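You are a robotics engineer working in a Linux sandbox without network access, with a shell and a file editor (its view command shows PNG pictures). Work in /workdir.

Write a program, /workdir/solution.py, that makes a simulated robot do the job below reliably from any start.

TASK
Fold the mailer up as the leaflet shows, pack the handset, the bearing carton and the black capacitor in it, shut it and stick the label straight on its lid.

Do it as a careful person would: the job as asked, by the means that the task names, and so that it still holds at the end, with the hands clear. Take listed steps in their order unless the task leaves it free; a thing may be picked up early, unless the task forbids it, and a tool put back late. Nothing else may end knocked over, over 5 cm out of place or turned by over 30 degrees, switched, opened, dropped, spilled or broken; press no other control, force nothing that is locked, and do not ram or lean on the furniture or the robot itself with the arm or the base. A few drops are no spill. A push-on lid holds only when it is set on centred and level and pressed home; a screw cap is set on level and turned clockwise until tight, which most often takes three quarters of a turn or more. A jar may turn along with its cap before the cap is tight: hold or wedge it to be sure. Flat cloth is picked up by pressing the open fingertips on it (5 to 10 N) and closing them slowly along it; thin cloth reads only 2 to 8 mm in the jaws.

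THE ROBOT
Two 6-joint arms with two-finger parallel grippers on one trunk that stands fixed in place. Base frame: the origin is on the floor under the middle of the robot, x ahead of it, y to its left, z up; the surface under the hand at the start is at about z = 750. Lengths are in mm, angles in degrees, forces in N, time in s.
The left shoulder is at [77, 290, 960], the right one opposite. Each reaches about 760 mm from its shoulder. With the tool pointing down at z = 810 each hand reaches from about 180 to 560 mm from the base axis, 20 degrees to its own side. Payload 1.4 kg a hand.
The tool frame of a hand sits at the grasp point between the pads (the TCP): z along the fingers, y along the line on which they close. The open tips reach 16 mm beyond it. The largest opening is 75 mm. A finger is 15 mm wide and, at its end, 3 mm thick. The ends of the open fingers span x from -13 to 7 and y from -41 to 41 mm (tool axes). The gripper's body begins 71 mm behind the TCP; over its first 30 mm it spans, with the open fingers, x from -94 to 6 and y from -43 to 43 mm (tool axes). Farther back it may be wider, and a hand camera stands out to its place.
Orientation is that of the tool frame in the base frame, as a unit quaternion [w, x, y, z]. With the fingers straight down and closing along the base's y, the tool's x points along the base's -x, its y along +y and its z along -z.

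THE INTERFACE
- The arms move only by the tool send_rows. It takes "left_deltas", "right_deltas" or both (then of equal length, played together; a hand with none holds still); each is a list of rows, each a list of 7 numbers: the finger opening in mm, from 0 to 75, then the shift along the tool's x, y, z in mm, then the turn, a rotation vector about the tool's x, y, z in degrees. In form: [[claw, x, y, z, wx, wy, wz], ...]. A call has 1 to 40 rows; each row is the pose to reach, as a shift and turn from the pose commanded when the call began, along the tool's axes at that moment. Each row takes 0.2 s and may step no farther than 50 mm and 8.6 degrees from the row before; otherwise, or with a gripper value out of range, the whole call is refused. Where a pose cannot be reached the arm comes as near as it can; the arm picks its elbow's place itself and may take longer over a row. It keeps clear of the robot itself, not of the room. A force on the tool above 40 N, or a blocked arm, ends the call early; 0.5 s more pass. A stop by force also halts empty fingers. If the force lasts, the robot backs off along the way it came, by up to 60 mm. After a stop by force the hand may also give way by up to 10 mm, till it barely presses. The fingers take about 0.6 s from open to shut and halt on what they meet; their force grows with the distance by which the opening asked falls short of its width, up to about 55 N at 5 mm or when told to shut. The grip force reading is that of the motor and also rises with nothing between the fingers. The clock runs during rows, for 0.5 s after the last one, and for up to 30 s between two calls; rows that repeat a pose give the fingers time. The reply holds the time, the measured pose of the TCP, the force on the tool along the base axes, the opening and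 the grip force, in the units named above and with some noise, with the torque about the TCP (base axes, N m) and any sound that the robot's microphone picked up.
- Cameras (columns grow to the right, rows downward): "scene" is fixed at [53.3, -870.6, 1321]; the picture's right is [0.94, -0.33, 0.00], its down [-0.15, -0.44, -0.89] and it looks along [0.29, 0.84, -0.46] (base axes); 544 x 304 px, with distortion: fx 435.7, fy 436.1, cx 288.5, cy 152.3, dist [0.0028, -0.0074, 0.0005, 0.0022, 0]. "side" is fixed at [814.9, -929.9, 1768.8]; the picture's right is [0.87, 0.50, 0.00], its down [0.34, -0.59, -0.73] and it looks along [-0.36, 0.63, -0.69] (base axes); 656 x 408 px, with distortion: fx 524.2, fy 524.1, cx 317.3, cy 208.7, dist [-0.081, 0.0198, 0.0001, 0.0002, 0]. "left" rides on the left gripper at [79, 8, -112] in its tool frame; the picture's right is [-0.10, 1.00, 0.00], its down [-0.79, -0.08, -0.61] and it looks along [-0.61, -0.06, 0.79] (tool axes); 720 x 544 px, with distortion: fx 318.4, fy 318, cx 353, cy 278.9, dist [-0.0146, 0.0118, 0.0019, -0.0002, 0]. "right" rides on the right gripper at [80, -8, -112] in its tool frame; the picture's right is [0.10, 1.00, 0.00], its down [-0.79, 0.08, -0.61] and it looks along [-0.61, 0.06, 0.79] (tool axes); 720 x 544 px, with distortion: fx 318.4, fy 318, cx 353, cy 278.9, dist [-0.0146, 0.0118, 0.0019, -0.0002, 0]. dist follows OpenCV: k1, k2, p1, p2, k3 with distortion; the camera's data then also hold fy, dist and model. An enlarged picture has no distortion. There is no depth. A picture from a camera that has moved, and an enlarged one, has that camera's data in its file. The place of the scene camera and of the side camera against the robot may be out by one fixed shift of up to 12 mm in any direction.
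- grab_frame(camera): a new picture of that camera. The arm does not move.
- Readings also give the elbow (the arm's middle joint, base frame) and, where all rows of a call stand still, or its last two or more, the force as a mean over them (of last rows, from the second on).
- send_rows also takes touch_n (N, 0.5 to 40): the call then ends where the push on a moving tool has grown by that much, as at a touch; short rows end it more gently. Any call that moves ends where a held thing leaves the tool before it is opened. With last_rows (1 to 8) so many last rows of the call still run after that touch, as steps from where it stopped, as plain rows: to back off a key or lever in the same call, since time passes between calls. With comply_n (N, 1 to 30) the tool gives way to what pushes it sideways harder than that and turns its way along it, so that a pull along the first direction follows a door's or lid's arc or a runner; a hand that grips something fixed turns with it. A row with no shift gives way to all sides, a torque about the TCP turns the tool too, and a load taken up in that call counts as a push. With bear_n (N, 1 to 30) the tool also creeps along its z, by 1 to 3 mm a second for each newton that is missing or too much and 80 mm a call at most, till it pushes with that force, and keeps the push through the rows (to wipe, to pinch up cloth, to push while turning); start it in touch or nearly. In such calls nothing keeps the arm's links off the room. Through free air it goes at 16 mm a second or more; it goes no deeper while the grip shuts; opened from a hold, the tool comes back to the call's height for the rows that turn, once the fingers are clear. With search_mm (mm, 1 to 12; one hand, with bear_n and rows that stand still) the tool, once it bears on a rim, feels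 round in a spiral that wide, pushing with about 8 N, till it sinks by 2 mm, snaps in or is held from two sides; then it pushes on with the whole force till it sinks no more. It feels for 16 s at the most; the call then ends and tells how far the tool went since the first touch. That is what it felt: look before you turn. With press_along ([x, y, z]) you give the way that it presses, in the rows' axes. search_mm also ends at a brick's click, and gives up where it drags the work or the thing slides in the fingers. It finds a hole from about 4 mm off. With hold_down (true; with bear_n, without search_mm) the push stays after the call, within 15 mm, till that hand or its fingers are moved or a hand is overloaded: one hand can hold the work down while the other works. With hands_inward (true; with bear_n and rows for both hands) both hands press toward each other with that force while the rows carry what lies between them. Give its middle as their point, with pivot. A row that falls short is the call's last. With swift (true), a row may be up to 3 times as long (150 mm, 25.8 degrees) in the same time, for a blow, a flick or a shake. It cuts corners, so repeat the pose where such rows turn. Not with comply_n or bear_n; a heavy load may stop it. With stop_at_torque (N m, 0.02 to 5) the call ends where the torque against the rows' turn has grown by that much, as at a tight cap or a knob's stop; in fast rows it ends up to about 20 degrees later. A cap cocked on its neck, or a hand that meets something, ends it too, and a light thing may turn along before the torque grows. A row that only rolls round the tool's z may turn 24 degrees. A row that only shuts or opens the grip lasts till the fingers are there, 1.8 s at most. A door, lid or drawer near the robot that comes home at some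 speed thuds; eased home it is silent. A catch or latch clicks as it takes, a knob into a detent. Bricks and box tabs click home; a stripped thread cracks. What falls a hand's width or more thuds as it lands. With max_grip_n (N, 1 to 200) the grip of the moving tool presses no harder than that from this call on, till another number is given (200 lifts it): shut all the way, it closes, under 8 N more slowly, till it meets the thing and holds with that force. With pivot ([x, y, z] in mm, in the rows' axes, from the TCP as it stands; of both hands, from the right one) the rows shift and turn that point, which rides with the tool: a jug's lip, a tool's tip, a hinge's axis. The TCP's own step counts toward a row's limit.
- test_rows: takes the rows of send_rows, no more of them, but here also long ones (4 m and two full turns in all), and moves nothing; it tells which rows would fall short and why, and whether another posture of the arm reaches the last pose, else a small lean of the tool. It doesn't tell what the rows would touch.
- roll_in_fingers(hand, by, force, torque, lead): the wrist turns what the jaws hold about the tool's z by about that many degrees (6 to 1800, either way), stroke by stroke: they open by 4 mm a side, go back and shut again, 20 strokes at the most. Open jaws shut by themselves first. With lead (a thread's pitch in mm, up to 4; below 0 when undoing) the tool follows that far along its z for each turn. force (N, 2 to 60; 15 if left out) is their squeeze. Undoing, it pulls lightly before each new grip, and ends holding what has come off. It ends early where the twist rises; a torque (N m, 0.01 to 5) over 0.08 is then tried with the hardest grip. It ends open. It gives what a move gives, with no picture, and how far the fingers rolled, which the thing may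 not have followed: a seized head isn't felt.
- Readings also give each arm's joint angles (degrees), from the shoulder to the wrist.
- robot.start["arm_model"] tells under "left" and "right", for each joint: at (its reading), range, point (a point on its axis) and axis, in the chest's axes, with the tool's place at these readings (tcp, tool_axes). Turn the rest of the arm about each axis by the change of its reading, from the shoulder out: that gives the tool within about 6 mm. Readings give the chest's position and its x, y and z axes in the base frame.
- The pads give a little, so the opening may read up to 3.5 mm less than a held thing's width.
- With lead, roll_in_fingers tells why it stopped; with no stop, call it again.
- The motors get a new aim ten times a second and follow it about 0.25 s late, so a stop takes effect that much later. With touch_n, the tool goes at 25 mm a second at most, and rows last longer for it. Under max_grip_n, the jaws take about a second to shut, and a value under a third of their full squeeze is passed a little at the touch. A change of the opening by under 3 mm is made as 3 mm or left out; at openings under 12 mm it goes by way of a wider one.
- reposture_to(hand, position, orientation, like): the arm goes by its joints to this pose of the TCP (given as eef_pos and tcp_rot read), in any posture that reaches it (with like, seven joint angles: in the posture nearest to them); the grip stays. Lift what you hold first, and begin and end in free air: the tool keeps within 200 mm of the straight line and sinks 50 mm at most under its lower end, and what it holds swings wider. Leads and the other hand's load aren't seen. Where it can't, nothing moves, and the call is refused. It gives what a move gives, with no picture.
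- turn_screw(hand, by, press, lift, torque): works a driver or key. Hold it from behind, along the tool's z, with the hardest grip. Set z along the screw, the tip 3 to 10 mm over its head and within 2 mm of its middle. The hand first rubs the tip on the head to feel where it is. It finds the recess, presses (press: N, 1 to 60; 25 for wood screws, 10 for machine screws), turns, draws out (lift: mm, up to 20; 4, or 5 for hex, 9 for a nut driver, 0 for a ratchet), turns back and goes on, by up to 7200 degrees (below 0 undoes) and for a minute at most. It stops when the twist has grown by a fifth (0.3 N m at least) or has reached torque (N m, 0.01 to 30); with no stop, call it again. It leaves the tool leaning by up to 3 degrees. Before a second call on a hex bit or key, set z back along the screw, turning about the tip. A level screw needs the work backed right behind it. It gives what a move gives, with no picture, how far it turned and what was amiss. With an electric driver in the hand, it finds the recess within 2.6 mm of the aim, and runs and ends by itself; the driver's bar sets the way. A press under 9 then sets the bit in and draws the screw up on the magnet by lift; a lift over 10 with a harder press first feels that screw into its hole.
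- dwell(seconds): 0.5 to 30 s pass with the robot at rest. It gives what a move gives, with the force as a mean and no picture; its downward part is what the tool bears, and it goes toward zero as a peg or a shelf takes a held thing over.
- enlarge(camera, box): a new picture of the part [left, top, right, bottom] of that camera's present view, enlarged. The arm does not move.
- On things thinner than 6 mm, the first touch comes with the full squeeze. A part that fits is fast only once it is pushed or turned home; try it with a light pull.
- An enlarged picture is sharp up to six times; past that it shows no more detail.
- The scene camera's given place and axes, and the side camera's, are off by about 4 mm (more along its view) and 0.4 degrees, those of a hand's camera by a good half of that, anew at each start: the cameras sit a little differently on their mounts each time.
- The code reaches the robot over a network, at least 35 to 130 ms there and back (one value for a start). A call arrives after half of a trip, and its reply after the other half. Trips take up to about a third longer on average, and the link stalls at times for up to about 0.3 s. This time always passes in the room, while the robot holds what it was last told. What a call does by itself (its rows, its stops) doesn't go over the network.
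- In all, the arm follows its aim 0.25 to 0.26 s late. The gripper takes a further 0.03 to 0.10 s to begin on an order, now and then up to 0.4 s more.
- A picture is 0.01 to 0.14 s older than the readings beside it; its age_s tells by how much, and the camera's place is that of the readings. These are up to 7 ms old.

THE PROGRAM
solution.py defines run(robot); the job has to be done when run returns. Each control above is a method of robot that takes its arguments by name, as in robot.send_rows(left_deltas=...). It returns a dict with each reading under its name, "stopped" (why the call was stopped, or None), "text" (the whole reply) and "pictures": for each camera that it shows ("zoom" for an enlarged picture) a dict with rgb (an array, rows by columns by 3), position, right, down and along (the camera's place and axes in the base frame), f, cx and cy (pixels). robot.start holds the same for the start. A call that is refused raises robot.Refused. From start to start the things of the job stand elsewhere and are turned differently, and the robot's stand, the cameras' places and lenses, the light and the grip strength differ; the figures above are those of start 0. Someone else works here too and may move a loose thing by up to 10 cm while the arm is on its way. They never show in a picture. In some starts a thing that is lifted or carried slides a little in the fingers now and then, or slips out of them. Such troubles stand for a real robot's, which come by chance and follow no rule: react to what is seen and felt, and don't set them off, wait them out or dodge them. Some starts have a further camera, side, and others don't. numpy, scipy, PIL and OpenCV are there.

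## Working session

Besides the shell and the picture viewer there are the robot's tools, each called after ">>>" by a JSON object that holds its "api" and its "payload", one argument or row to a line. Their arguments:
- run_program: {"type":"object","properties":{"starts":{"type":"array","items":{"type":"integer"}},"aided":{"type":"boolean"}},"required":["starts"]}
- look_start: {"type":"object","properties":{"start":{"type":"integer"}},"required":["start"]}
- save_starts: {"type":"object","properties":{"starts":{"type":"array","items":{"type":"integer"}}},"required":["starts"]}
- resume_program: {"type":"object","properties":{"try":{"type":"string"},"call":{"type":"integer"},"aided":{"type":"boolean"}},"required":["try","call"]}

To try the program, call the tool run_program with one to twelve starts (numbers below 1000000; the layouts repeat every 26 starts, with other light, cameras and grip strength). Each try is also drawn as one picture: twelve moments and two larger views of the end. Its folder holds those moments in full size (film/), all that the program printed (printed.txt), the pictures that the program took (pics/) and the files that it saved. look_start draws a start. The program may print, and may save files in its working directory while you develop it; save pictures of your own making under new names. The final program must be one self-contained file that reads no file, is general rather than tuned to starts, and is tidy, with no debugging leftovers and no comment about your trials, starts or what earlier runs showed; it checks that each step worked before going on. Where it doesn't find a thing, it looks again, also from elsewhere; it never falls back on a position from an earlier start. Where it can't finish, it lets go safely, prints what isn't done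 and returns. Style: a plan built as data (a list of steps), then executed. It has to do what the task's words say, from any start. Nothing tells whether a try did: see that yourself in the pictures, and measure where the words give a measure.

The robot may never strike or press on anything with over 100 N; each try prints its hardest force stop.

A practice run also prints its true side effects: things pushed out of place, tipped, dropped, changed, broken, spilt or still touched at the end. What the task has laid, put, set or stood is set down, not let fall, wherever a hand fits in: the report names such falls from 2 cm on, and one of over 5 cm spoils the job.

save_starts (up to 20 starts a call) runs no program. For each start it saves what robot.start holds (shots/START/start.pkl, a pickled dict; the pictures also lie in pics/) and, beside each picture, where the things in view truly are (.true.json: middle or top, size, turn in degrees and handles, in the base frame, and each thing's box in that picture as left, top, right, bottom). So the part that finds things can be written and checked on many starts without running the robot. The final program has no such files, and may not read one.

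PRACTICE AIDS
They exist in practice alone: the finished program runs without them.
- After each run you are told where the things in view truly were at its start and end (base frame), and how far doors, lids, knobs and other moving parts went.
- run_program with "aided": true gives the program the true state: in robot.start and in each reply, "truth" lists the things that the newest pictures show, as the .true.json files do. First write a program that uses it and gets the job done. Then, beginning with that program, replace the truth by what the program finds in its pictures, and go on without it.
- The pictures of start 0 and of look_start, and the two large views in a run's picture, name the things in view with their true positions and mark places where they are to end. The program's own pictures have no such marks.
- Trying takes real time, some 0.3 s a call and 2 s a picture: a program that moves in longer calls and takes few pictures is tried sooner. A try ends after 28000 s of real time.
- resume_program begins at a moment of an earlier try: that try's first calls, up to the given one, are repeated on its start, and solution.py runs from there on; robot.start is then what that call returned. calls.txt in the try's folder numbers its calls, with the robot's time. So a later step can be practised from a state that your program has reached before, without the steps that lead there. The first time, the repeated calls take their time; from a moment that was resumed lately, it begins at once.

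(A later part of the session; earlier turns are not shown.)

```bash
cd /workdir && cat sol/60_survey.py sol/70_skills.py
```

```text
# ---------------------------------------------------------------------------- getting to know the place

STATIONS = 7


def park(cell, hand):
    """Take a hand out of the way, to its own side."""
    s = SIGN[hand]
    cell.travel(hand, at((330, 400 * s, 950), aim(0, 10, 0)))


def find_mailer(cell):
    """Find the flat blank roughly, in the first pictures or else from above the board."""
    views = [View(picture) for picture in cell.robot.start['pictures'].values()]
    cell.mailer = Mailer(lying(450, 0, 0))
    for hand in (*HANDS, None):
        floor = find_blank(views, range(-180, 180, 4))
        if floor is not None:
            cell.mailer = Mailer(floor)
            return
        if hand:
            cell.travel(hand, cell.vantage(hand, np.array([450, 150 * SIGN[hand], BOARD_Z]), 330))
            views = [cell.view(hand)]
    raise Trouble('the blank is not to be seen')


def calibration_poses(cell, hand):
    """Poses that show the blank from as many different postures as can be."""
    arm, points = cell.arms[hand], cell.obstacles(hand)
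    random = np.random.default_rng(1)
    options = []
    for _ in range(3000):
        R = aim(random.uniform(-180, 180), random.uniform(0, 50), random.uniform(-180, 180))
        target = cell.mailer.point('floor', *random.uniform((-20, -70), (130, 70)))
        q = arm.readings_for(at(target - random.uniform(270, 340) * R @ SIGHT, R, arm.mount[:3, 3]))
        if (R @ SIGHT)[2] < -0.72 and joint_margin(q) > 8 and cell.room(hand, q, points) > 25:
            options.append(q)
            if len(options) == 90:
                break
    chosen = [arm.goal]
    while options and len(chosen) <= STATIONS:
        novelty = [min(np.linalg.norm((q - p) * (1, 1, 1, 1, 1, 0.5)) for p in chosen) for q in options]
        chosen.append(options.pop(np.argmax(novelty)))
    return [arm.tool(q) for q in sorted(chosen[1:], key=lambda q: q[5])]


def calibrate_arms(cell):
    """Learn each arm's errors from how its camera sees the flat blank."""
    sightings, shifts = [], {}
    for hand in ('right', 'left'):
        park(cell, hand)
    for hand, arm in cell.arms.items():
        views = []
        for T in calibration_poses(cell, hand):
            cell.travel(hand, T, 75)
            view = cell.view(hand)
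            view.doubt = (25, 5)
            views.append(view)
            floor = find_blank([view], cell.mailer.yaw() + np.arange(-12, 13, 3))
            if floor is not None:
                seen, _, share = fit_mailer([view], Mailer(floor), np.full(6, 1e-3), {}, (30, 20, 12, 8, 5, 3, 3))
                if share > 0.6:
                    sightings.append((hand, arm.joints, inv(seen.floor) @ view.camera))
        if sum(sighting[0] == hand for sighting in sightings) < 4:
            raise Trouble(f'the {hand} camera sees too little of the blank')
        shifts[hand] = fingertip_shift(views, arm)
        park(cell, hand)
    floor, misfit = calibrate(cell.arms, sightings, shifts, cell.mailer.floor)
    if misfit > 1.5:
        raise Trouble('the pictures of the blank do not agree')
    cell.mailer = Mailer(floor)
    for camera in cell.fixed:
        view = cell.view(camera)
        given, view.doubt = view.camera, (14, 0.6)
        if fit_mailer([view], cell.mailer, np.full(6, 1e-3), {}, (45, 30, 20, 12, 8, 5, 3, 3))[2] > 0.6:
            cell.corrections[camera] = view.camera @ inv(given)


def views_from_above(cell, hand, spots):
    """One more picture each time, from above the next spot."""
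    views = []
    for x, y in spots:
        with suppress(Trouble):
            cell.travel(hand, cell.vantage(hand, np.array([x, y, BOARD_Z]), 310, heading=0, lean=15))
            views.append(cell.view(hand))
            yield views


def on_board(cell):
    return lambda x, y: cell.edge - 10 < x < cell.edge + BOARD_DEPTH


def spot_item(cell, name, views, allowed, z=BOARD_Z):
    size, colour = ITEMS[name]
    T, match = find_block(views, colour, size, z, allowed)
    if match > 0.4:
        cell.items[name] = T
    return match > 0.4


def find_items(cell):
    """Find the board's near edge and the three items."""
    x, y = cell.mailer.point('back', 83, 0)[:2]
    for views in views_from_above(cell, 'left', np.add((x, y), [(-120, 300), (-20, 380), (-20, 200), (-150, 450), (-150, 100)])):
        cell.edge = cell.edge or find_board_edge(views, y + 150)
        if cell.edge and len(views) > 1 and all([spot_item(cell, name, views, on_board(cell)) for name in ITEMS]):
            return park(cell, 'left')
    raise Trouble('not all items are to be seen')


def spot_label(cell, views):
    label, match = find_block(views, 'white', (LABEL, LABEL, 0), LABEL_Z, on_board(cell))
    if match > 0.4:
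        cell.label = pose(label[:3, 3], rz(wrap(yaw_of(label), 90)))
    return match > 0.4


def find_label(cell):
    x, y = cell.mailer.point('back', 83, 0)[:2]
    for views in views_from_above(cell, 'right', np.add((x, y), [(-60, -320), (-130, -250), (-100, -420), (0, -200)])):
        if len(views) > 1 and spot_label(cell, views):
            cell.unseen = NOTHING
            return park(cell, 'right')
    raise Trouble('the label is not to be seen')


def survey(cell):
    find_items(cell)
    find_label(cell)
# ---------------------------------------------------------------------------- what a hand can do

FINGER_ENDS = corners((-7.6, 5), (-3, 3), (16,))
PINCH_FORCE = 25
PIN_FORCE = 16
SWEEP_LEANS = (15, 30, 45, 57)
CREASE_STIFFNESS = {'front': 5.6, 'back': 5.6, 'lid': 5.2, 'tuck': 4.0, 'wing': 3.0, 'ear': 0.7}    # N mm per degree


def leaning(cell, leans, step=30):
    """All ways to hold the tool at these leans, square to the mailer."""
    return [aim(cell.mailer.yaw() + heading, lean, spin) for lean in leans for heading in (range(0, 360, step) if lean else (0,))
            for spin in range(0, 360, step)]


def swivel_costs(rotations, most=35):
    rotations = np.array(rotations)
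    apart = np.degrees(np.arccos(((np.einsum('aij,bij->ab', rotations, rotations) - 1) / 2).clip(-1, 1)))
    return np.where(apart <= most, 0.2 * apart, np.inf)


def standing(point, rotation, normal=UP):
    """The pose in which the shut fingertips just touch a surface at a point."""
    T = at(point, rotation)
    return pose(-normal * ((apply(T, FINGER_ENDS) - point) @ normal).min()) @ T


def backed(T, distance):
    return T @ pose((0, 0, -distance))


def raised(T, height):
    return pose(height * UP) @ T


def swept_by(cell, hand, poses, opening=0):
    """Points on a hand in all of these poses."""
    arm = cell.arms[hand]
    return thinned(np.vstack([arm.cloud(arm.readings_for(T), opening) for T in poses]))


def watch(cell, hand, height=30):
    """Stand back to the hand's own side, its camera on the mailer."""
    target = cell.mailer.point('floor', 10, 30 * SIGN[hand], height)
    cell.travel(hand, cell.vantage(hand, target, 310, heading=cell.mailer.yaw() - 60 * SIGN[hand], lean=36 + height / 5))


def come_down(cell, hand, T, force, height=25):
    """Set the shut fingertips down at a pose and press with a force."""
    cell.travel(hand, raised(T, height), 0)
    cell.glide(hand, [raised(T, 4)])
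    cell.settle(hand, 2, 1)
    cell.glide(hand, [T, T], [ZERO, -force * UP], 40, wait=0.2)
    if cell.miss(hand)[2] > 6:
        raise Trouble(f'the {hand} hand finds nothing to press on')


def lift_off(cell, hand, height=25):
    T = cell.arms[hand].target()
    cell.glide(hand, [T, raised(T, height)], ZERO, 70)


def pin_pose(cell, hand, points, states=(), leans=(0, 15, 30, 42), toward=UP, without=(), beside=NOTHING):
    """How to press on one of these points, clear of the states to come; the hand would lie toward a direction."""
    later = thinned(np.vstack([beside] + [cell.obstacles(hand, state, without) for state in (cell.mailer, *states)]))
    options = list(product(points, leaning(cell, leans, 15)))
    place = lambda option, k: raised(standing(*option), 25 * k)
    penalties = np.array([10 * (1 + R[:, 2] @ unit(toward)) for _, R in options])
    penalties += np.repeat(range(len(points)), len(options) // len(points))
    return cell.choose(hand, options, place, [later, cell.obstacles(hand, without=without)], penalties=penalties)[0]


def pinch_poses(cell, hand, panel, spot, states, headings, bends=None, flips=(1, -1), opening=0, without=(), through=()):
    """How to hold a panel by its faces at a spot in each state; the jaws may turn it to any of the bends.

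    With an opening, two poses come first: before and around the panel as it is now.
    through names further panels that lie between the fingers.
    """
    options = list(product(headings, flips, bends or [cell.mailer.angles[panel]]))
    grips = [pose((*spot, 0), rz(heading) @ [[0, 0, 1], [flip, 0, 0], [0, flip, 0]]) for heading, flip, _ in options]
    first = 2 * (opening > 0)
    states = [states[0]] * first + list(states)
    scenes = [cell.obstacles(hand, state, without + (panel, *through) * (k >= first)) for k, state in enumerate(states)]
    place = lambda i, k: backed(states[k].folded({panel: options[i][2]}).poses[panel] @ grips[i], 45 * (k < first - 1))
    change = [[0.2 * abs(a[2] - b[2]) if a[:2] == b[:2] and abs(a[2] - b[2]) < 21 else np.inf for a in options] for b in options]
    return cell.choose(hand, range(len(options)), place, scenes, [opening] * first + [5] * (len(states) - first),
                       np.array(change), np.array([abs(bend - cell.mailer.angles[panel]) / 20 for _, _, bend in options]))


def pinch(cell, hand, grip, opening=30):
    cell.travel(hand, backed(grip, 45), opening)
    cell.glide(hand, [grip])
    cell.settle(hand, 2, 1)
    cell.grip(hand, 0, PINCH_FORCE, 1.2)


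def holding(cell, hand, panel, measured=False):
    """Gives, for a state of the mailer, the pose of the hand that holds this panel."""
    arm = cell.arms[hand]
    grip = inv(cell.mailer.poses[panel]) @ (arm.tool() if measured else arm.target())
    return lambda state: state.poses[panel] @ grip


def let_go(cell, hand, opening=30, distance=45):
    cell.grip(hand, opening)
    cell.glide(hand, [backed(cell.arms[hand].target(), distance)], ZERO, 90)


def push_through(cell, hand, poses, forces, corrections=2, speed=60):
    """Follow poses against the expected forces, then mend the last force till the last pose is reached."""
    cell.glide(hand, poses, forces, speed)
    force, direction = np.linalg.norm(forces[-1]), unit(forces[-1])
    for _ in range(corrections):
        force = float(np.clip(force + cell.push_force(hand, direction), 0, 22))
        cell.glide(hand, poses[-1:], force * direction, speed)
    return force


def insist(cell, hand, T, force, speed, **options):
    """Go on to a pose though what is between the fingers gives way."""
    for _ in range(5):
        with suppress(Slip):
            return cell.glide(hand, [T], force, speed, **options)
    raise Trouble(f'the {hand} hand does not get on')


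def sprung_back(angle):
    """Where a crease comes to rest after it was held at an angle."""
    return max(0.0, 0.7 * (angle - 24))


def overfold(angle):
    return angle / 0.7 + 24


@lru_cache(maxsize=None)
def finger_cloud():
    """Points along the edges of the shut fingers."""
    edges = [(x, s * thick, 16 - height) for height, width, thick in FINGER for x in (5, 5 - width) for s in (1, -1)]
    return np.vstack([spaced(a, b, 4) for a, b in zip(edges, edges[4:])])


def behind(mailer, panel, spot, rotation):
    """The shut fingers, their tips under a spot, just touching a panel's outer face; the tips' gap; the lever of the touch."""
    frame, (_, point, axis, outline) = mailer.poses[panel], PANELS[panel]
    T = at(mailer.point(panel, *spot), rotation)
    fingers = apply(inv(frame) @ T, finger_cloud())
    fingers = fingers[inside(outline, fingers)]
    depth = fingers[:, 2].max()
    touch = fingers[fingers[:, 2] > depth - 1].mean(0) * (1, 1, 0)
    return pose(-(depth + CARD / 2) * frame[:3, 2]) @ T, depth, np.linalg.norm(np.cross(touch - point, axis))


def sweep_poses(cell, hand, panel, spot, states, forces, leans=SWEEP_LEANS, ending=None, beside=NOTHING):
    """How to come in behind a panel and push it through the states: two poses of approach, then one for each."""
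    rotations = leaning(cell, leans)
    states = [states[0], states[0], *states]
    scenes = [np.vstack([cell.obstacles(hand, state, (panel,) * (k > 1)), beside]) for k, state in enumerate(states)]
    touches = [[behind(state, panel, spot, R) for R in rotations] for state in states[2:]]
    touches = touches[:1] * 2 + touches
    depths, levers = np.array([[touch[1:] for touch in row] for row in touches]).transpose(2, 0, 1)

    def place(i, k):
        T = touches[k][i][0]
        return T if k > 1 else backed(pose(-8 * states[k].poses[panel][:3, 2]) @ T, 40 * (k == 0))

    penalties = np.where(depths < 32, depths / 2 + (0.85 * lever_of(panel, spot) - levers).clip(0, None) ** 2 / 8, np.inf)
    if ending is not None:
        penalties[-1] += swivel_costs([ending, *rotations])[0, 1:]
    return cell.choose(hand, range(len(rotations)), place, scenes, change=swivel_costs(rotations), penalties=penalties,
                       forces=[ZERO, ZERO, *forces], steady=3)


def stages(mailer, crease, end, step=20):
    """The states on the way to a crease's angle."""
    return [mailer.folded({crease: angle}) for angle in spaced(mailer.angles[crease], end, step)]


def crease_moment(crease, angle, rest):
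    """The moment in N mm that holds a crease at an angle, if it would rest at another."""
    return CREASE_STIFFNESS[crease.split()[-1]] * (angle - max(rest, sprung_back(angle)))


def lever_of(panel, spot):
    _, point, axis, _ = PANELS[panel]
    return np.linalg.norm(np.cross((*spot, 0) - point, axis))


def push_forces(states, panel, spot):
    """The forces with which a fingertip pushes a panel; it lifts as little as its friction allows."""
    forces = []
    for state in states:
        normal = state.poses[panel][:3, 2]
        way = unit(normal * (1, 1, 0.4 if normal[2] > 0 else 1))
        moment = crease_moment(panel, state.angles[panel], states[0].angles[panel])
        forces.append(way / (way @ normal) * moment / lever_of(panel, spot))
    return np.array(forces)


def sweep(cell, hand, panel, spot, end, rest, hold=4, yielding=None, leans=SWEEP_LEANS):
    """Push a panel over to an angle, hold it there and let it spring back to about its rest.

    yielding gives the angles to which other creases give way in the second half of the push.
    """
    start = cell.mailer.angles
    states = [state.folded({crease: np.interp(state.angles[panel], (60, 130), (start[crease], angle))
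                            for crease, angle in (yielding or {}).items()}) for state in stages(cell.mailer, panel, end)]
    forces = push_forces(states, panel, spot)
    poses = sweep_poses(cell, hand, panel, spot, states, forces, leans)
    cell.travel(hand, poses[0], 0)
    cell.glide(hand, poses[1:3])
    half = (len(states) + 1) // 2
    cell.glide(hand, poses[3:half + 2], forces[1:half])
    ways = forces[half - 1:] / np.linalg.norm(forces[half - 1:], axis=1)[:, None]
    tipinfo(cell, hand, 'half %.1f' % cell.push_force(hand, ways[0]))
    forces[half - 1:] += ways * np.clip(cell.push_force(hand, ways[0]) - 1, 0, 6)
    f = push_through(cell, hand, poses[half + 1:], forces[half - 1:])
    cell.mailer = states[-1]
    snap(cell, 'force %.1f of %.1f' % (f, np.linalg.norm(forces[-1])), ('side', OTHER[hand])); tipinfo(cell, 'left'); tipinfo(cell, 'right')
    cell.wait(hold)
    back = [T for T, state in zip(poses[1:], [cell.mailer.folded({panel: states[0].angles[panel] - 12}), *states])
            if state.angles[panel] > rest - 38][::-1]
    cell.glide(hand, back[1:] + [backed(back[-1], 40)], ZERO, 90)
    cell.mailer = cell.mailer.folded({panel: rest})
```

```bash
cd /workdir && cat sol/80_fold.py
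```

```text
# ---------------------------------------------------------------------------- lifting the blank off the board

OVERHANG = 35
SEESAW_TILT = 17
FIRST_BEND = 64
PIN_LEAVES = 125
WING_SPOT = (186, 120)


def overhang(cell, floor):
    """How far the front wall's right corner stands out over the board's edge."""
    return cell.edge - apply(floor, (-118, -83, 0))[0]


def ready_to_tip(cell, floor):
    return abs(overhang(cell, floor) - OVERHANG) < 8 and -24 < yaw_of(floor) < 3


@lru_cache(maxsize=None)
def blank_rim():
    """Points on the flat blank's outline that a fingertip can stand beside, and the outward directions."""
    points, outward = (np.vstack(part) for part in zip(*map(panel_edges, PANELS)))
    covered = lambda spots: np.any([inside(panel[3], spots) for panel in PANELS.values()], axis=0)
    along = np.cross(UP, outward)
    rim = ~covered(points + 4 * outward)
    free = rim.copy()
    for sideways in (-14, 0, 14):
        free &= covered(points - 3 * outward + sideways * along)
        for out in (5, 18, 30):
            free &= ~covered(points + out * outward + sideways * along)
    return points[rim], points[free], outward[free]


def slide_room(cell, floor, pivot, angle):
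    """How near the blank comes to anything else while it turns about a pivot."""
    things = [apply(T, block_cloud((-l / 2, l / 2), (-w / 2, w / 2), (0, 0), 15))
              for name, T in cell.items.items() for l, w, _ in [ITEMS[name][0]]]
    things = np.vstack(things + [apply(cell.label, block_cloud(*FEEDER[:2], (0, 0), 15))])[:, :2]
    rooms = []
    for part in np.linspace(0, angle, int(abs(angle) / 6) + 2)[1:]:
        moved = about(pivot, rz(part)) @ floor
        rim = apply(moved, blank_rim()[0][::2])[:, :2]
        rooms += [np.linalg.norm(rim[:, None] - things, axis=2).min(), cell.edge + BOARD_DEPTH + 25 - rim[:, 0].max(),
                  rim[:, 0].min() - cell.edge + 90]
    return min(rooms)


def turns_that_ready(cell, floor):
    """Turns about a point of the blank that leave it ready to be tipped: (cost, pivot, angle)."""
    spots = [(0, 198), (0, 160), (0, 110), (0, 50), (0, -50), (0, -110), (0, -160), (0, -198), (-90, 105), (-90, 0),
             (87, 105), (87, 0), (87, -105), (185, 105), (185, 0), (185, -105)]
    turns = []
    for pivot in apply(floor, np.c_[spots, np.full(len(spots), CARD / 2)]):
        angles = np.arange(-20, 0, 0.25) - yaw_of(floor)
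        misses = np.array([abs(overhang(cell, about(pivot, rz(a)) @ floor) - OVERHANG) for a in angles])
        if misses.min() < 2 and pivot[0] > cell.edge + 25:
            angle = angles[misses.argmin()]
            room = slide_room(cell, floor, pivot, angle)
            end = about(pivot, rz(angle)) @ floor
            cost = max(0, 25 - room) ** 2 / 10 + 0.5 * abs(yaw_of(end) + 10) + 0.05 * abs(end[1, 3]) + 0.1 * abs(angle)
            turns.append((cost, pivot, angle))
    return sorted(turns, key=lambda turn_: turn_[0])


def turns_toward_ready(cell):
    """The turns to try next, best first; where one will not do, the first of two."""
    floor = cell.mailer.floor
    turns = turns_that_ready(cell, floor)
    if turns and turns[0][0] < 25:
        return turns
    for spot, yaw in product(product((-30, 30, 87, 150), (-60, 0, 60)), (-35, -20, 0, 12)):
        pivot, angle = apply(floor, (*spot, CARD / 2)), yaw - yaw_of(floor)
        second = turns_that_ready(cell, about(pivot, rz(angle)) @ floor) if abs(angle) > 4 else []
        if second:
            cost = max(0, 25 - slide_room(cell, floor, pivot, angle)) ** 2 / 10 + 0.1 * abs(angle)
            turns.append((8 + cost + second[0][0], pivot, angle))
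    return sorted(turns, key=lambda turn_: turn_[0])


def plan_turn(cell, pivot, angle):
    """Which hand pushes the blank's edge to turn it, its poses, and the ways that it pushes."""
    _, points, outward = blank_rim()
    points, outward = apply(cell.mailer.floor, points), outward @ cell.mailer.floor[:3, :3].T
    ways = np.sign(angle) * np.cross(UP, points - pivot)
    levers = np.linalg.norm(ways, axis=1)
    square = -(ways * outward).sum(1) / levers
    motions = [about(pivot, rz(a)) for a in np.linspace(0, angle, int(abs(angle) / 12) + 2)]
    for i in np.argsort(-square ** 4 * np.minimum(levers, 300))[:40:3]:
        spots = [apply(motion, (*points[i, :2], BOARD_Z)) for motion in motions]
        pushes = [-motion[:3, :3] @ outward[i] for motion in motions]
        if square[i] < 0.8 or min(spot[0] for spot in spots) < cell.edge + 20:
            continue
        hand = 'left' if np.mean(spots, axis=0)[1] > pivot[1] else 'right'

        def place(rotation, k):
            j = max(0, k - 2)
            T = standing(spots[j], rotation)
            T = pose(-pushes[j] * (((apply(T, FINGER_ENDS) - spots[j]) @ pushes[j]).max() + 9 * (k < 2))) @ T
            return raised(T, 25 * (k == 0)) if abs(rotation[:, 2] @ pushes[j]) < 0.4 else None

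        rotations = leaning(cell, (0, 15, 30))
        scenes = [cell.obstacles(hand, without=('other hand',))] * (len(spots) + 2)
        try:
            poses = cell.choose(hand, rotations, place, scenes, change=swivel_costs(rotations),
                                penalties=np.array([10 * (1 + R[2, 2]) for R in rotations]))
        except Trouble:
            continue
        return hand, poses[1:], pushes, pin_pose(cell, OTHER[hand], [pivot], without=('other hand',))
    raise Trouble('no edge of the blank can be pushed')


def look_at_flat_blank(cell, hand, doubt=(15, 15, 0.3, 0.2, 0.2, 5)):
    cell.travel(hand, cell.vantage(hand, cell.mailer.point('floor', 0, 40 * SIGN[hand]), 300))
    cell.look([hand], floor_doubt=doubt)


def slide_to_edge(cell):
    """Turn the blank about a fingertip until its right front corner stands out over the board's edge."""
    for _ in range(6):
        if ready_to_tip(cell, cell.mailer.floor):
            return
        for _, pivot, angle in turns_toward_ready(cell)[:12]:
            try:
                hand, poses, pushes, pin = plan_turn(cell, pivot, angle)
                break
            except Trouble:
                continue
        else:
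            break
        come_down(cell, OTHER[hand], pin, 7)
        come_down(cell, hand, poses[0], 4)
        force = 3.0
        cell.glide(hand, poses[1:], force * np.array(pushes) - 4 * UP, 50)
        for _ in range(2):
            force = float(np.clip(force + 0.8 * cell.push_force(hand, pushes[-1]), 1, 10))
            cell.glide(hand, poses[-1:], force * pushes[-1] - 4 * UP, 50)
        lift_off(cell, hand)
        lift_off(cell, OTHER[hand])
        cell.mailer = cell.mailer.moved(about(pivot, rz(angle)))
        park(cell, OTHER[hand])
        look_at_flat_blank(cell, hand)
    raise Trouble('the blank cannot be slid to the edge of the board')


def tipped(cell, tilt):
    return cell.mailer.moved(about((cell.edge, 0, BOARD_Z), ry(-tilt)))


def tip_blank(cell):
    """Press the overhanging corner down, so that the lid rises off the board."""
    spot = (-108, -72, CARD / 2)
    flat, high = cell.mailer, tipped(cell, SEESAW_TILT)
    T = pin_pose(cell, 'right', [flat.point('front', *spot)], [high], leans=(0, 12, 24, 34), without=('other hand',))
    cell.travel('left', cell.vantage('left', high.point('lid', 130, 60), 280, heading=-70, lean=40, mailer=tipped(cell, 30)))
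    come_down(cell, 'right', T, 1)
    lowered = pose(high.point('front', *spot) - flat.point('front', *spot)) @ T
    push_through(cell, 'right', [lowered], [-4 * UP], speed=20)
    cell.mailer = high
    cell.look(['left'], floor_doubt=(8, 8, 10, 2, 7, 3))


def laid_flat(cell):
    """The tipped blank with its floor back on the board."""
    normal = cell.mailer.floor[:3, 2]
    back = about((cell.edge, cell.mailer.floor[1, 3], BOARD_Z), turn(np.degrees(np.cross(normal, UP))))
    floor = back @ cell.mailer.floor
    return Mailer(lying(*floor[:2, 3], yaw_of(floor)), cell.mailer.angles)


def hinged(flat, angle):
    """The blank swung up about its front crease."""
    return Mailer(flat.floor @ about(PANELS['front'][1], ry(-angle)), flat.angles | {'front': angle})


def take_wing(cell):
    """Take the raised blank by its left wing."""
    flat = laid_flat(cell)
    states = [cell.mailer, hinged(flat, 30), hinged(flat, FIRST_BEND)]
    grip = pinch_poses(cell, 'left', 'left wing', WING_SPOT, states, range(-100, -39, 5), [27], [-1], 75, ('other hand',))[1]
    pinch(cell, 'left', grip, 75)
    cell.mailer = cell.mailer.folded({'left wing': 27})
    lift_off(cell, 'right')


def bend_front_wall(cell):
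    """Hold the front wall down and swing the rest up, so that the wall will stand off the board."""
    flat, follow = laid_flat(cell), holding(cell, 'left', 'left wing')
    states = [hinged(flat, angle) for angle in spaced(16, FIRST_BEND, 12)]
    poses = [follow(state) for state in states]
    cell.glide('left', poses[:1])
    cell.mailer = states[0]
    spots = [flat.point('front', -68, y, CARD / 2) for y in (45, 25)]
    come_down(cell, 'right', pin_pose(cell, 'right', spots, states, beside=swept_by(cell, 'left', poses)), PIN_FORCE + 2)
    cell.glide('left', poses[1:], [2.5 * state.floor[:3, 2] for state in states[1:]], wait=3)
    cell.glide('left', poses[:0:-1], ZERO, 90)
    lift_off(cell, 'right')
    cell.mailer = states[1]


def carry(cell, hand, panel, wish, suits=lambda place: True, lift=35):
    """Carry the mailer by a held panel to the free place that is nearest to a wish (x, y, yaw) and suits."""
    arm, start, follow = cell.arms[hand], cell.mailer, holding(cell, hand, panel)
    here = (*start.floor[:2, 3], start.yaw())
    moved = lambda place: start.moved(lying(*place) @ inv(lying(*here)))
    things = cKDTree(cell.obstacles(hand, without=('other hand', *PANELS)))
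    cloud = apply(inv(lying(*here)), thinned(np.vstack([start.cloud(), Mailer(lying(*here), start.angles).cloud()]), 10))
    room = lambda floor: things.query(apply(floor, cloud), distance_upper_bound=30)[0].min()
    places = [here] + [place for place in product(wish[0] + np.arange(-45, 46, 15), here[1] + np.arange(-120, 121, 15),
                                                  wish[2] + np.arange(-12, 13, 6)) if place[0] > cell.edge + 75]
    costs = [abs(np.subtract(place, wish)) @ (1, 0.4, 1) + 3 * max(0, 30 - room(lying(*place))) + 20 * (place != here)
             for place in places]
    for _, place in sorted(zip(costs, places))[:60]:
        floors = [raised(blend(lying(*here), lying(*place), t), lift) for t in np.linspace(0, 1, 6)] + [lying(*place)]
        poses = [follow(start.moved(floor @ inv(lying(*here)))) for floor in floors] if place != here else []
        if all(joint_margin(arm.readings_for(T)) > 4 and room(floor) > 12 for T, floor in zip(poses, floors)) and suits(place):
            if poses:
                cell.glide(hand, poses, ZERO, 80)
            cell.mailer = moved(place)
            return
    raise Trouble('there is no good place for the mailer')


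def back_swing(cell, mailer, start, end, opening=0):
    """The states in which the back wall is folded over, and the poses of the hand that holds the wing."""
    states = stages(mailer.folded({'back': start}), 'back', PIN_LEAVES, 16)
    states += stages(states[-1], 'back', end, 10)[1:]
    return states, pinch_poses(cell, 'left', 'left wing', WING_SPOT, states, range(-135, -104, 10), range(-30, 41, 10),
                               [-1], opening, ('other hand',))


def carry_blank(cell):
    """Carry the blank to where both hands have room to work on it."""
    def suits(place):
        try:
            return back_swing(cell, Mailer(lying(*place), cell.mailer.angles), FIRST_BEND, overfold(92))
        except Trouble:
            return False

    watch(cell, 'right')
    carry(cell, 'left', 'left wing', (425, 0, 0), suits)
    watch(cell, 'right')
    cell.look(['right'], {'front': 5, 'back': 3, 'lid': 3}, (8, 8, 8, 3, 3, 3))


def floor_points(cell, *spots):
    return [cell.mailer.point('floor', x, y, CARD / 2) for x, y in spots]


def pin_under_lid(cell):
    states = stages(cell.mailer.folded({'back': 70}), 'back', PIN_LEAVES, 10)
    points = floor_points(cell, (5, -50), (0, -68), (-10, -60), (-20, -60))
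    return pin_pose(cell, 'right', points, states, (35, 43, 51), (-0.5, -1, 1))


def bend_back_wall(cell):
    """Press the floor down and swing the wing up as far as this grip allows."""
    high, follow = cell.mailer, holding(cell, 'left', 'left wing')
    front = high.point('floor', -56, 0)
    flat = Mailer(lying(*front[:2], high.yaw()) @ pose((56, 0, 0)), high.angles)
    lowering = [Mailer(blend(high.floor, flat.floor, t), flat.angles | {'back': 32 * t}) for t in (0.33, 0.67, 1)]
    cell.mailer = lowering[-1]
    T = pin_under_lid(cell)
    cell.mailer = high
    presses = [pose(apply(state.floor @ inv(flat.floor), apply(T, TIP)) - apply(T, TIP)) @ T for state in (high, *lowering)]
    cell.travel('right', raised(presses[0], 25), 0)
    cell.glide('right', presses[:1])
    cell.drive({'right': cell.path_through('right', presses[1:], -8 * UP),
                'left': cell.path_through('left', [follow(state) for state in lowering])}, 40)
    cell.glide('right', [T], -PIN_FORCE * UP)
    states = stages(lowering[-1], 'back', FIRST_BEND, 12)[1:]
    cell.glide('left', [follow(state) for state in states], [3.4 * state.poses['lid'][:3, 2] for state in states])
    cell.mailer = states[-1]
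    snap(cell, 'swung', ('side',)); tipinfo(cell, 'left'); tipinfo(cell, 'right')


def raise_back_wall(cell):
    """Shift the grip and fold the lid far over the floor; the finger that holds the floor leaves on the way."""
    states, poses = back_swing(cell, cell.mailer, FIRST_BEND, overfold(90))
    cell.grip('left', 14)
    cell.glide('left', poses[:1], 3 * states[0].poses['lid'][:3, 2])
    cell.grip('left', 0, PINCH_FORCE + 10, 1.2)
    snap(cell, 'regrasped', ('side',)); tipinfo(cell, 'left'); tipinfo(cell, 'right')
    pinned = sum(state.angles['back'] <= PIN_LEAVES for state in states)
    forces = [3.8 * state.poses['lid'][:3, 2] - 2 * UP for state in states]
    cell.glide('left', poses[1:pinned], forces[1:pinned])
    cell.mailer = states[pinned - 1]
    snap(cell, 'pin leaves', ('side',)); tipinfo(cell, 'left'); tipinfo(cell, 'right')
    T = cell.arms['right'].target()
    cell.glide('right', [T, backed(raised(T, 8), 110)], ZERO, 90)
    cell.mailer = states[-1]
    watch(cell, 'right')
    snap(cell, 'unpinned')
    cell.glide('left', poses[pinned:], -5 * UP, wait=1)
    snap(cell, 'over', ('scene', 'side', 'right')); tipinfo(cell, 'left')
    cell.wait(4)
    rest = sum(state.angles['back'] < 86 for state in states)
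    cell.glide('left', poses[rest:][::-1], ZERO)
    cell.mailer = states[rest].folded({'left wing': 0})
    let_go(cell, 'left')
    cell.mailer = cell.mailer.folded({'back': 88})
    watch(cell, 'left')
    cell.look(HANDS, {'back': 10, 'lid': 6, 'left wing': 12})


def raise_front_wall(cell):
    states = stages(cell.mailer, 'front', overfold(87))
    T = pin_pose(cell, 'left', floor_points(cell, (26, 35)), states, (14, 20, 26, 34), (0, 1, 1))
    come_down(cell, 'left', T, PIN_FORCE + 2)
    sweep(cell, 'right', 'front', (-98, -50), overfold(87), 87)
    lift_off(cell, 'left')
    watch(cell, 'right')
    watch(cell, 'left')
    cell.look(HANDS, {'front': 10, 'back': 3, 'left front ear': 10, 'right front ear': 10})


def hold_box(cell, hand):
    """Pinch the front wall on the hand's own side and press the box onto the board."""
    s = SIGN[hand]
    states = [cell.mailer, tilted(cell.mailer, OTHER[hand], CURL[0][0])]
    grip = pinch_poses(cell, hand, 'front', (-102, 32 * s), states, -s * np.arange(25, 51, 5), [89], opening=30)[1]
    pinch(cell, hand, grip)
    cell.glide(hand, [grip], -PIN_FORCE * UP)
    cell.mailer = cell.mailer.folded({'front': 89})
    cell.look([hand], {'front': 3})


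def release_box(cell, hand):
    cell.glide(hand, [cell.arms[hand].target()], ZERO)
    let_go(cell, hand)
    watch(cell, hand)
    cell.look(HANDS, {'front': 3, 'back': 3, 'lid': 3})


def shift_box(cell):
    """Draw the box away from the label's feeder, so that the right hand gets under its flap."""
    cell.glide('left', [cell.arms['left'].target()], ZERO)
    carry(cell, 'left', 'front', (425, max(0, cell.label[1, 3] + 390), 0), lift=4)
    cell.glide('left', [cell.arms['left'].target()], -PIN_FORCE * UP)
    watch(cell, 'right')
    cell.look(HANDS, {'front': 3, 'back': 3, 'lid': 3})


def fold_ear(cell, side, wall):
    ear = f'{side} {wall} ear'
    spot = (69 if wall == 'back' else -73, 120 * SIDES[side])
    least = 83 if cell.mailer.angles[f'{OTHER[side]} inner'] > 45 else 77
    sweep(cell, side, ear, spot, overfold(88), 88, yielding={'back': least} if wall == 'back' else {})
    watch(cell, side)
    cell.look(HANDS, {ear: 12, 'back': 3, 'front': 2})


def square_back_wall(cell, side):
    """A folded wall gives easily backward; push it upright again by the lid's wing."""
    wing = f'{side} wing'
    states = stages(cell.mailer, 'back', 95, 10)
    forces = [1.2 * state.poses[wing][:3, 2] for state in states]
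    poses = sweep_poses(cell, side, wing, (180, 100 * SIDES[side]), states, forces, (45, 57, 70))
    cell.travel(side, poses[0], 0)
    cell.glide(side, poses[1:3])
    cell.glide(side, poses[3:], forces[1:], 40, wait=0.6)
    cell.mailer = states[-1]
    snap(cell, 'squared'); tipinfo(cell, side)
    cell.glide(side, poses[-2::-1], ZERO)
    cell.mailer = cell.mailer.folded({'back': 86})
    watch(cell, side)
    cell.look(HANDS, {'back': 6, 'lid': 5, wing: 8})


CURL = ((11, 0, 0), (7, 9, 7), (3, 18, 13), (0, 28, 20), (0, 45, 28), (0, 62, 34), (0, 78, 38), (0, 90, 42))
ROLL = ((42, 52, 14), (70, 54, 14), (92, 54, 14), (112, 48, 12), (135, 38, 7), (157, 22, 0))


def tilted(mailer, side, angle):
    """The box with one side raised."""
    s = SIDES[side]
    return Mailer(mailer.floor @ about((0, -87 * s, 0), rx(s * angle)), mailer.angles)


def curled(mailer, side, outer, inner):
    return mailer.folded({f'{side} outer': outer, f'{side} top': inner / 2, f'{side} inner': inner / 2})


def roll_poses(cell, side):
    """How the jaws straddle a raised wall while one finger rolls its inner wall over; the last pose squeezes it."""
    s, box = SIDES[side], cell.mailer
    states = [curled(box, side, 90, inner) for inner, _, _ in ROLL] + [curled(box, side, 90, 180)]
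    handled = tuple(f'{side} {part}' for part in ('outer', 'top', 'inner', 'front ear', 'back ear'))

    def place(lean, k):
        R = box.floor[:3, :3] @ rx(-s * ROLL[k][2] if k < len(ROLL) else 0) @ aim(0, lean, 0)
        if k == len(ROLL):
            return standing(box.point('floor', 0, 83.5 * s, 22), R)
        touch = standing(states[k].point(f'{side} inner', 0, 191 * s, -CARD / 2), R, -states[k].poses[f'{side} inner'][:3, 2])
        return touch @ pose((0, s * ROLL[k][1] / 2, 0))

    return states, cell.choose(side, range(8, 37, 4), place, [cell.obstacles(side, state, handled) for state in states],
                               [opening for _, opening, _ in ROLL] + [10], forces=ZERO)


def seat_tabs(cell, hand, T):
    """Squeeze the rolled wall shut and slide the fingers down it till both tabs click into the floor."""
    wanted = cell.clicks + 2
    for squeeze in (7, 10, 7, 12):
        cell.arms[hand].opening = 0
        insist(cell, hand, T, ZERO, 20, wait=1.2, max_grip_n=15)
        snap(cell, 'squeezed', (OTHER[hand],)); tipinfo(cell, hand)
        insist(cell, hand, raised(T, -14), -1.8 * squeeze * UP, 15, wait=0.6, max_grip_n=squeeze)
        snap(cell, 'slid', (OTHER[hand],)); tipinfo(cell, hand)
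        cell.glide(hand, [cell.arms[hand].tool()], ZERO)
        if cell.clicks >= wanted:
            return
        cell.grip(hand, 16)
        cell.glide(hand, [raised(T, 4)])
    raise Trouble('the tabs do not click into the floor')


def roll_side(cell, side):
    """Tilt the box to get a finger under the flap, curl the flap in over the ears and squeeze it home."""
    holder, s, box, panel = OTHER[side], SIDES[side], cell.mailer, f'{side} inner'
    follow, inward = holding(cell, holder, 'front', True), -s * box.floor[:3, 1]
    resistance = lambda states: np.array([state.poses[panel][:3, 2] * (1 + state.angles[panel] / 14) for state in states])
    rolled, rolls = roll_poses(cell, side)
    states = [tilted(curled(box, side, outer, inner), side, tilt) for tilt, outer, inner in CURL]
    lowered, forces = sum(tilt > 0 for tilt, _, _ in CURL), resistance(states)
    cell.glide(holder, [follow(box), follow(states[0])], ZERO)
    cell.settle(holder)
    cell.mailer = states[0].folded({f'{holder} outer': max(CURL[0][0] / 2, box.angles[f'{holder} outer'])})
    cell.look(HANDS, {'front': 3}, (3, 3, 4, 4, 4, 2))
    poses = sweep_poses(cell, side, panel, (0, 191 * s), states, forces, ending=rolls[0][:3, :3])
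    cell.travel(side, poses[0], 0)
    cell.glide(side, poses[1:3])
    cell.drive({side: cell.path_through(side, poses[3:lowered + 3], forces[1:lowered + 1]),
                holder: cell.path_through(holder, [follow(state) for state in states[1:lowered + 1]])}, 40)
    cell.glide(holder, [follow(box)], -PIN_FORCE * UP)
    cell.glide(side, poses[lowered + 3:], forces[lowered + 1:])
    drift = pose((cell.arms[holder].tip() - apply(follow(box), TIP)) * (1, 1, 0))
    cell.mailer = states[-1].moved(drift)
    cell.look([holder], {f'{side} top': 8, panel: 8}, (3, 3, 0.3, 0.2, 0.2, 2))
    drift = cell.mailer.floor @ inv(box.floor)
    snap(cell, 'upright', ()); tipinfo(cell, side)
    forces = resistance(rolled) + 2.5 * inward
    cell.arms[side].opening = 13
    for k, (inner, opening, _) in enumerate(ROLL):
        insist(cell, side, drift @ rolls[k], forces[k] if inner < 120 else -3 * UP, 40, opening=opening)
    cell.glide(holder, [cell.arms[holder].tool()], -2 * UP)
    cell.mailer = rolled[-1].moved(drift)
    seat_tabs(cell, side, drift @ rolls[-1])
    let_go(cell, side, 30, 75)
    watch(cell, side)
    cell.look(HANDS, {f'{side} outer': 3, f'{side} inner': 8, 'back': 2, 'lid': 3})
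```

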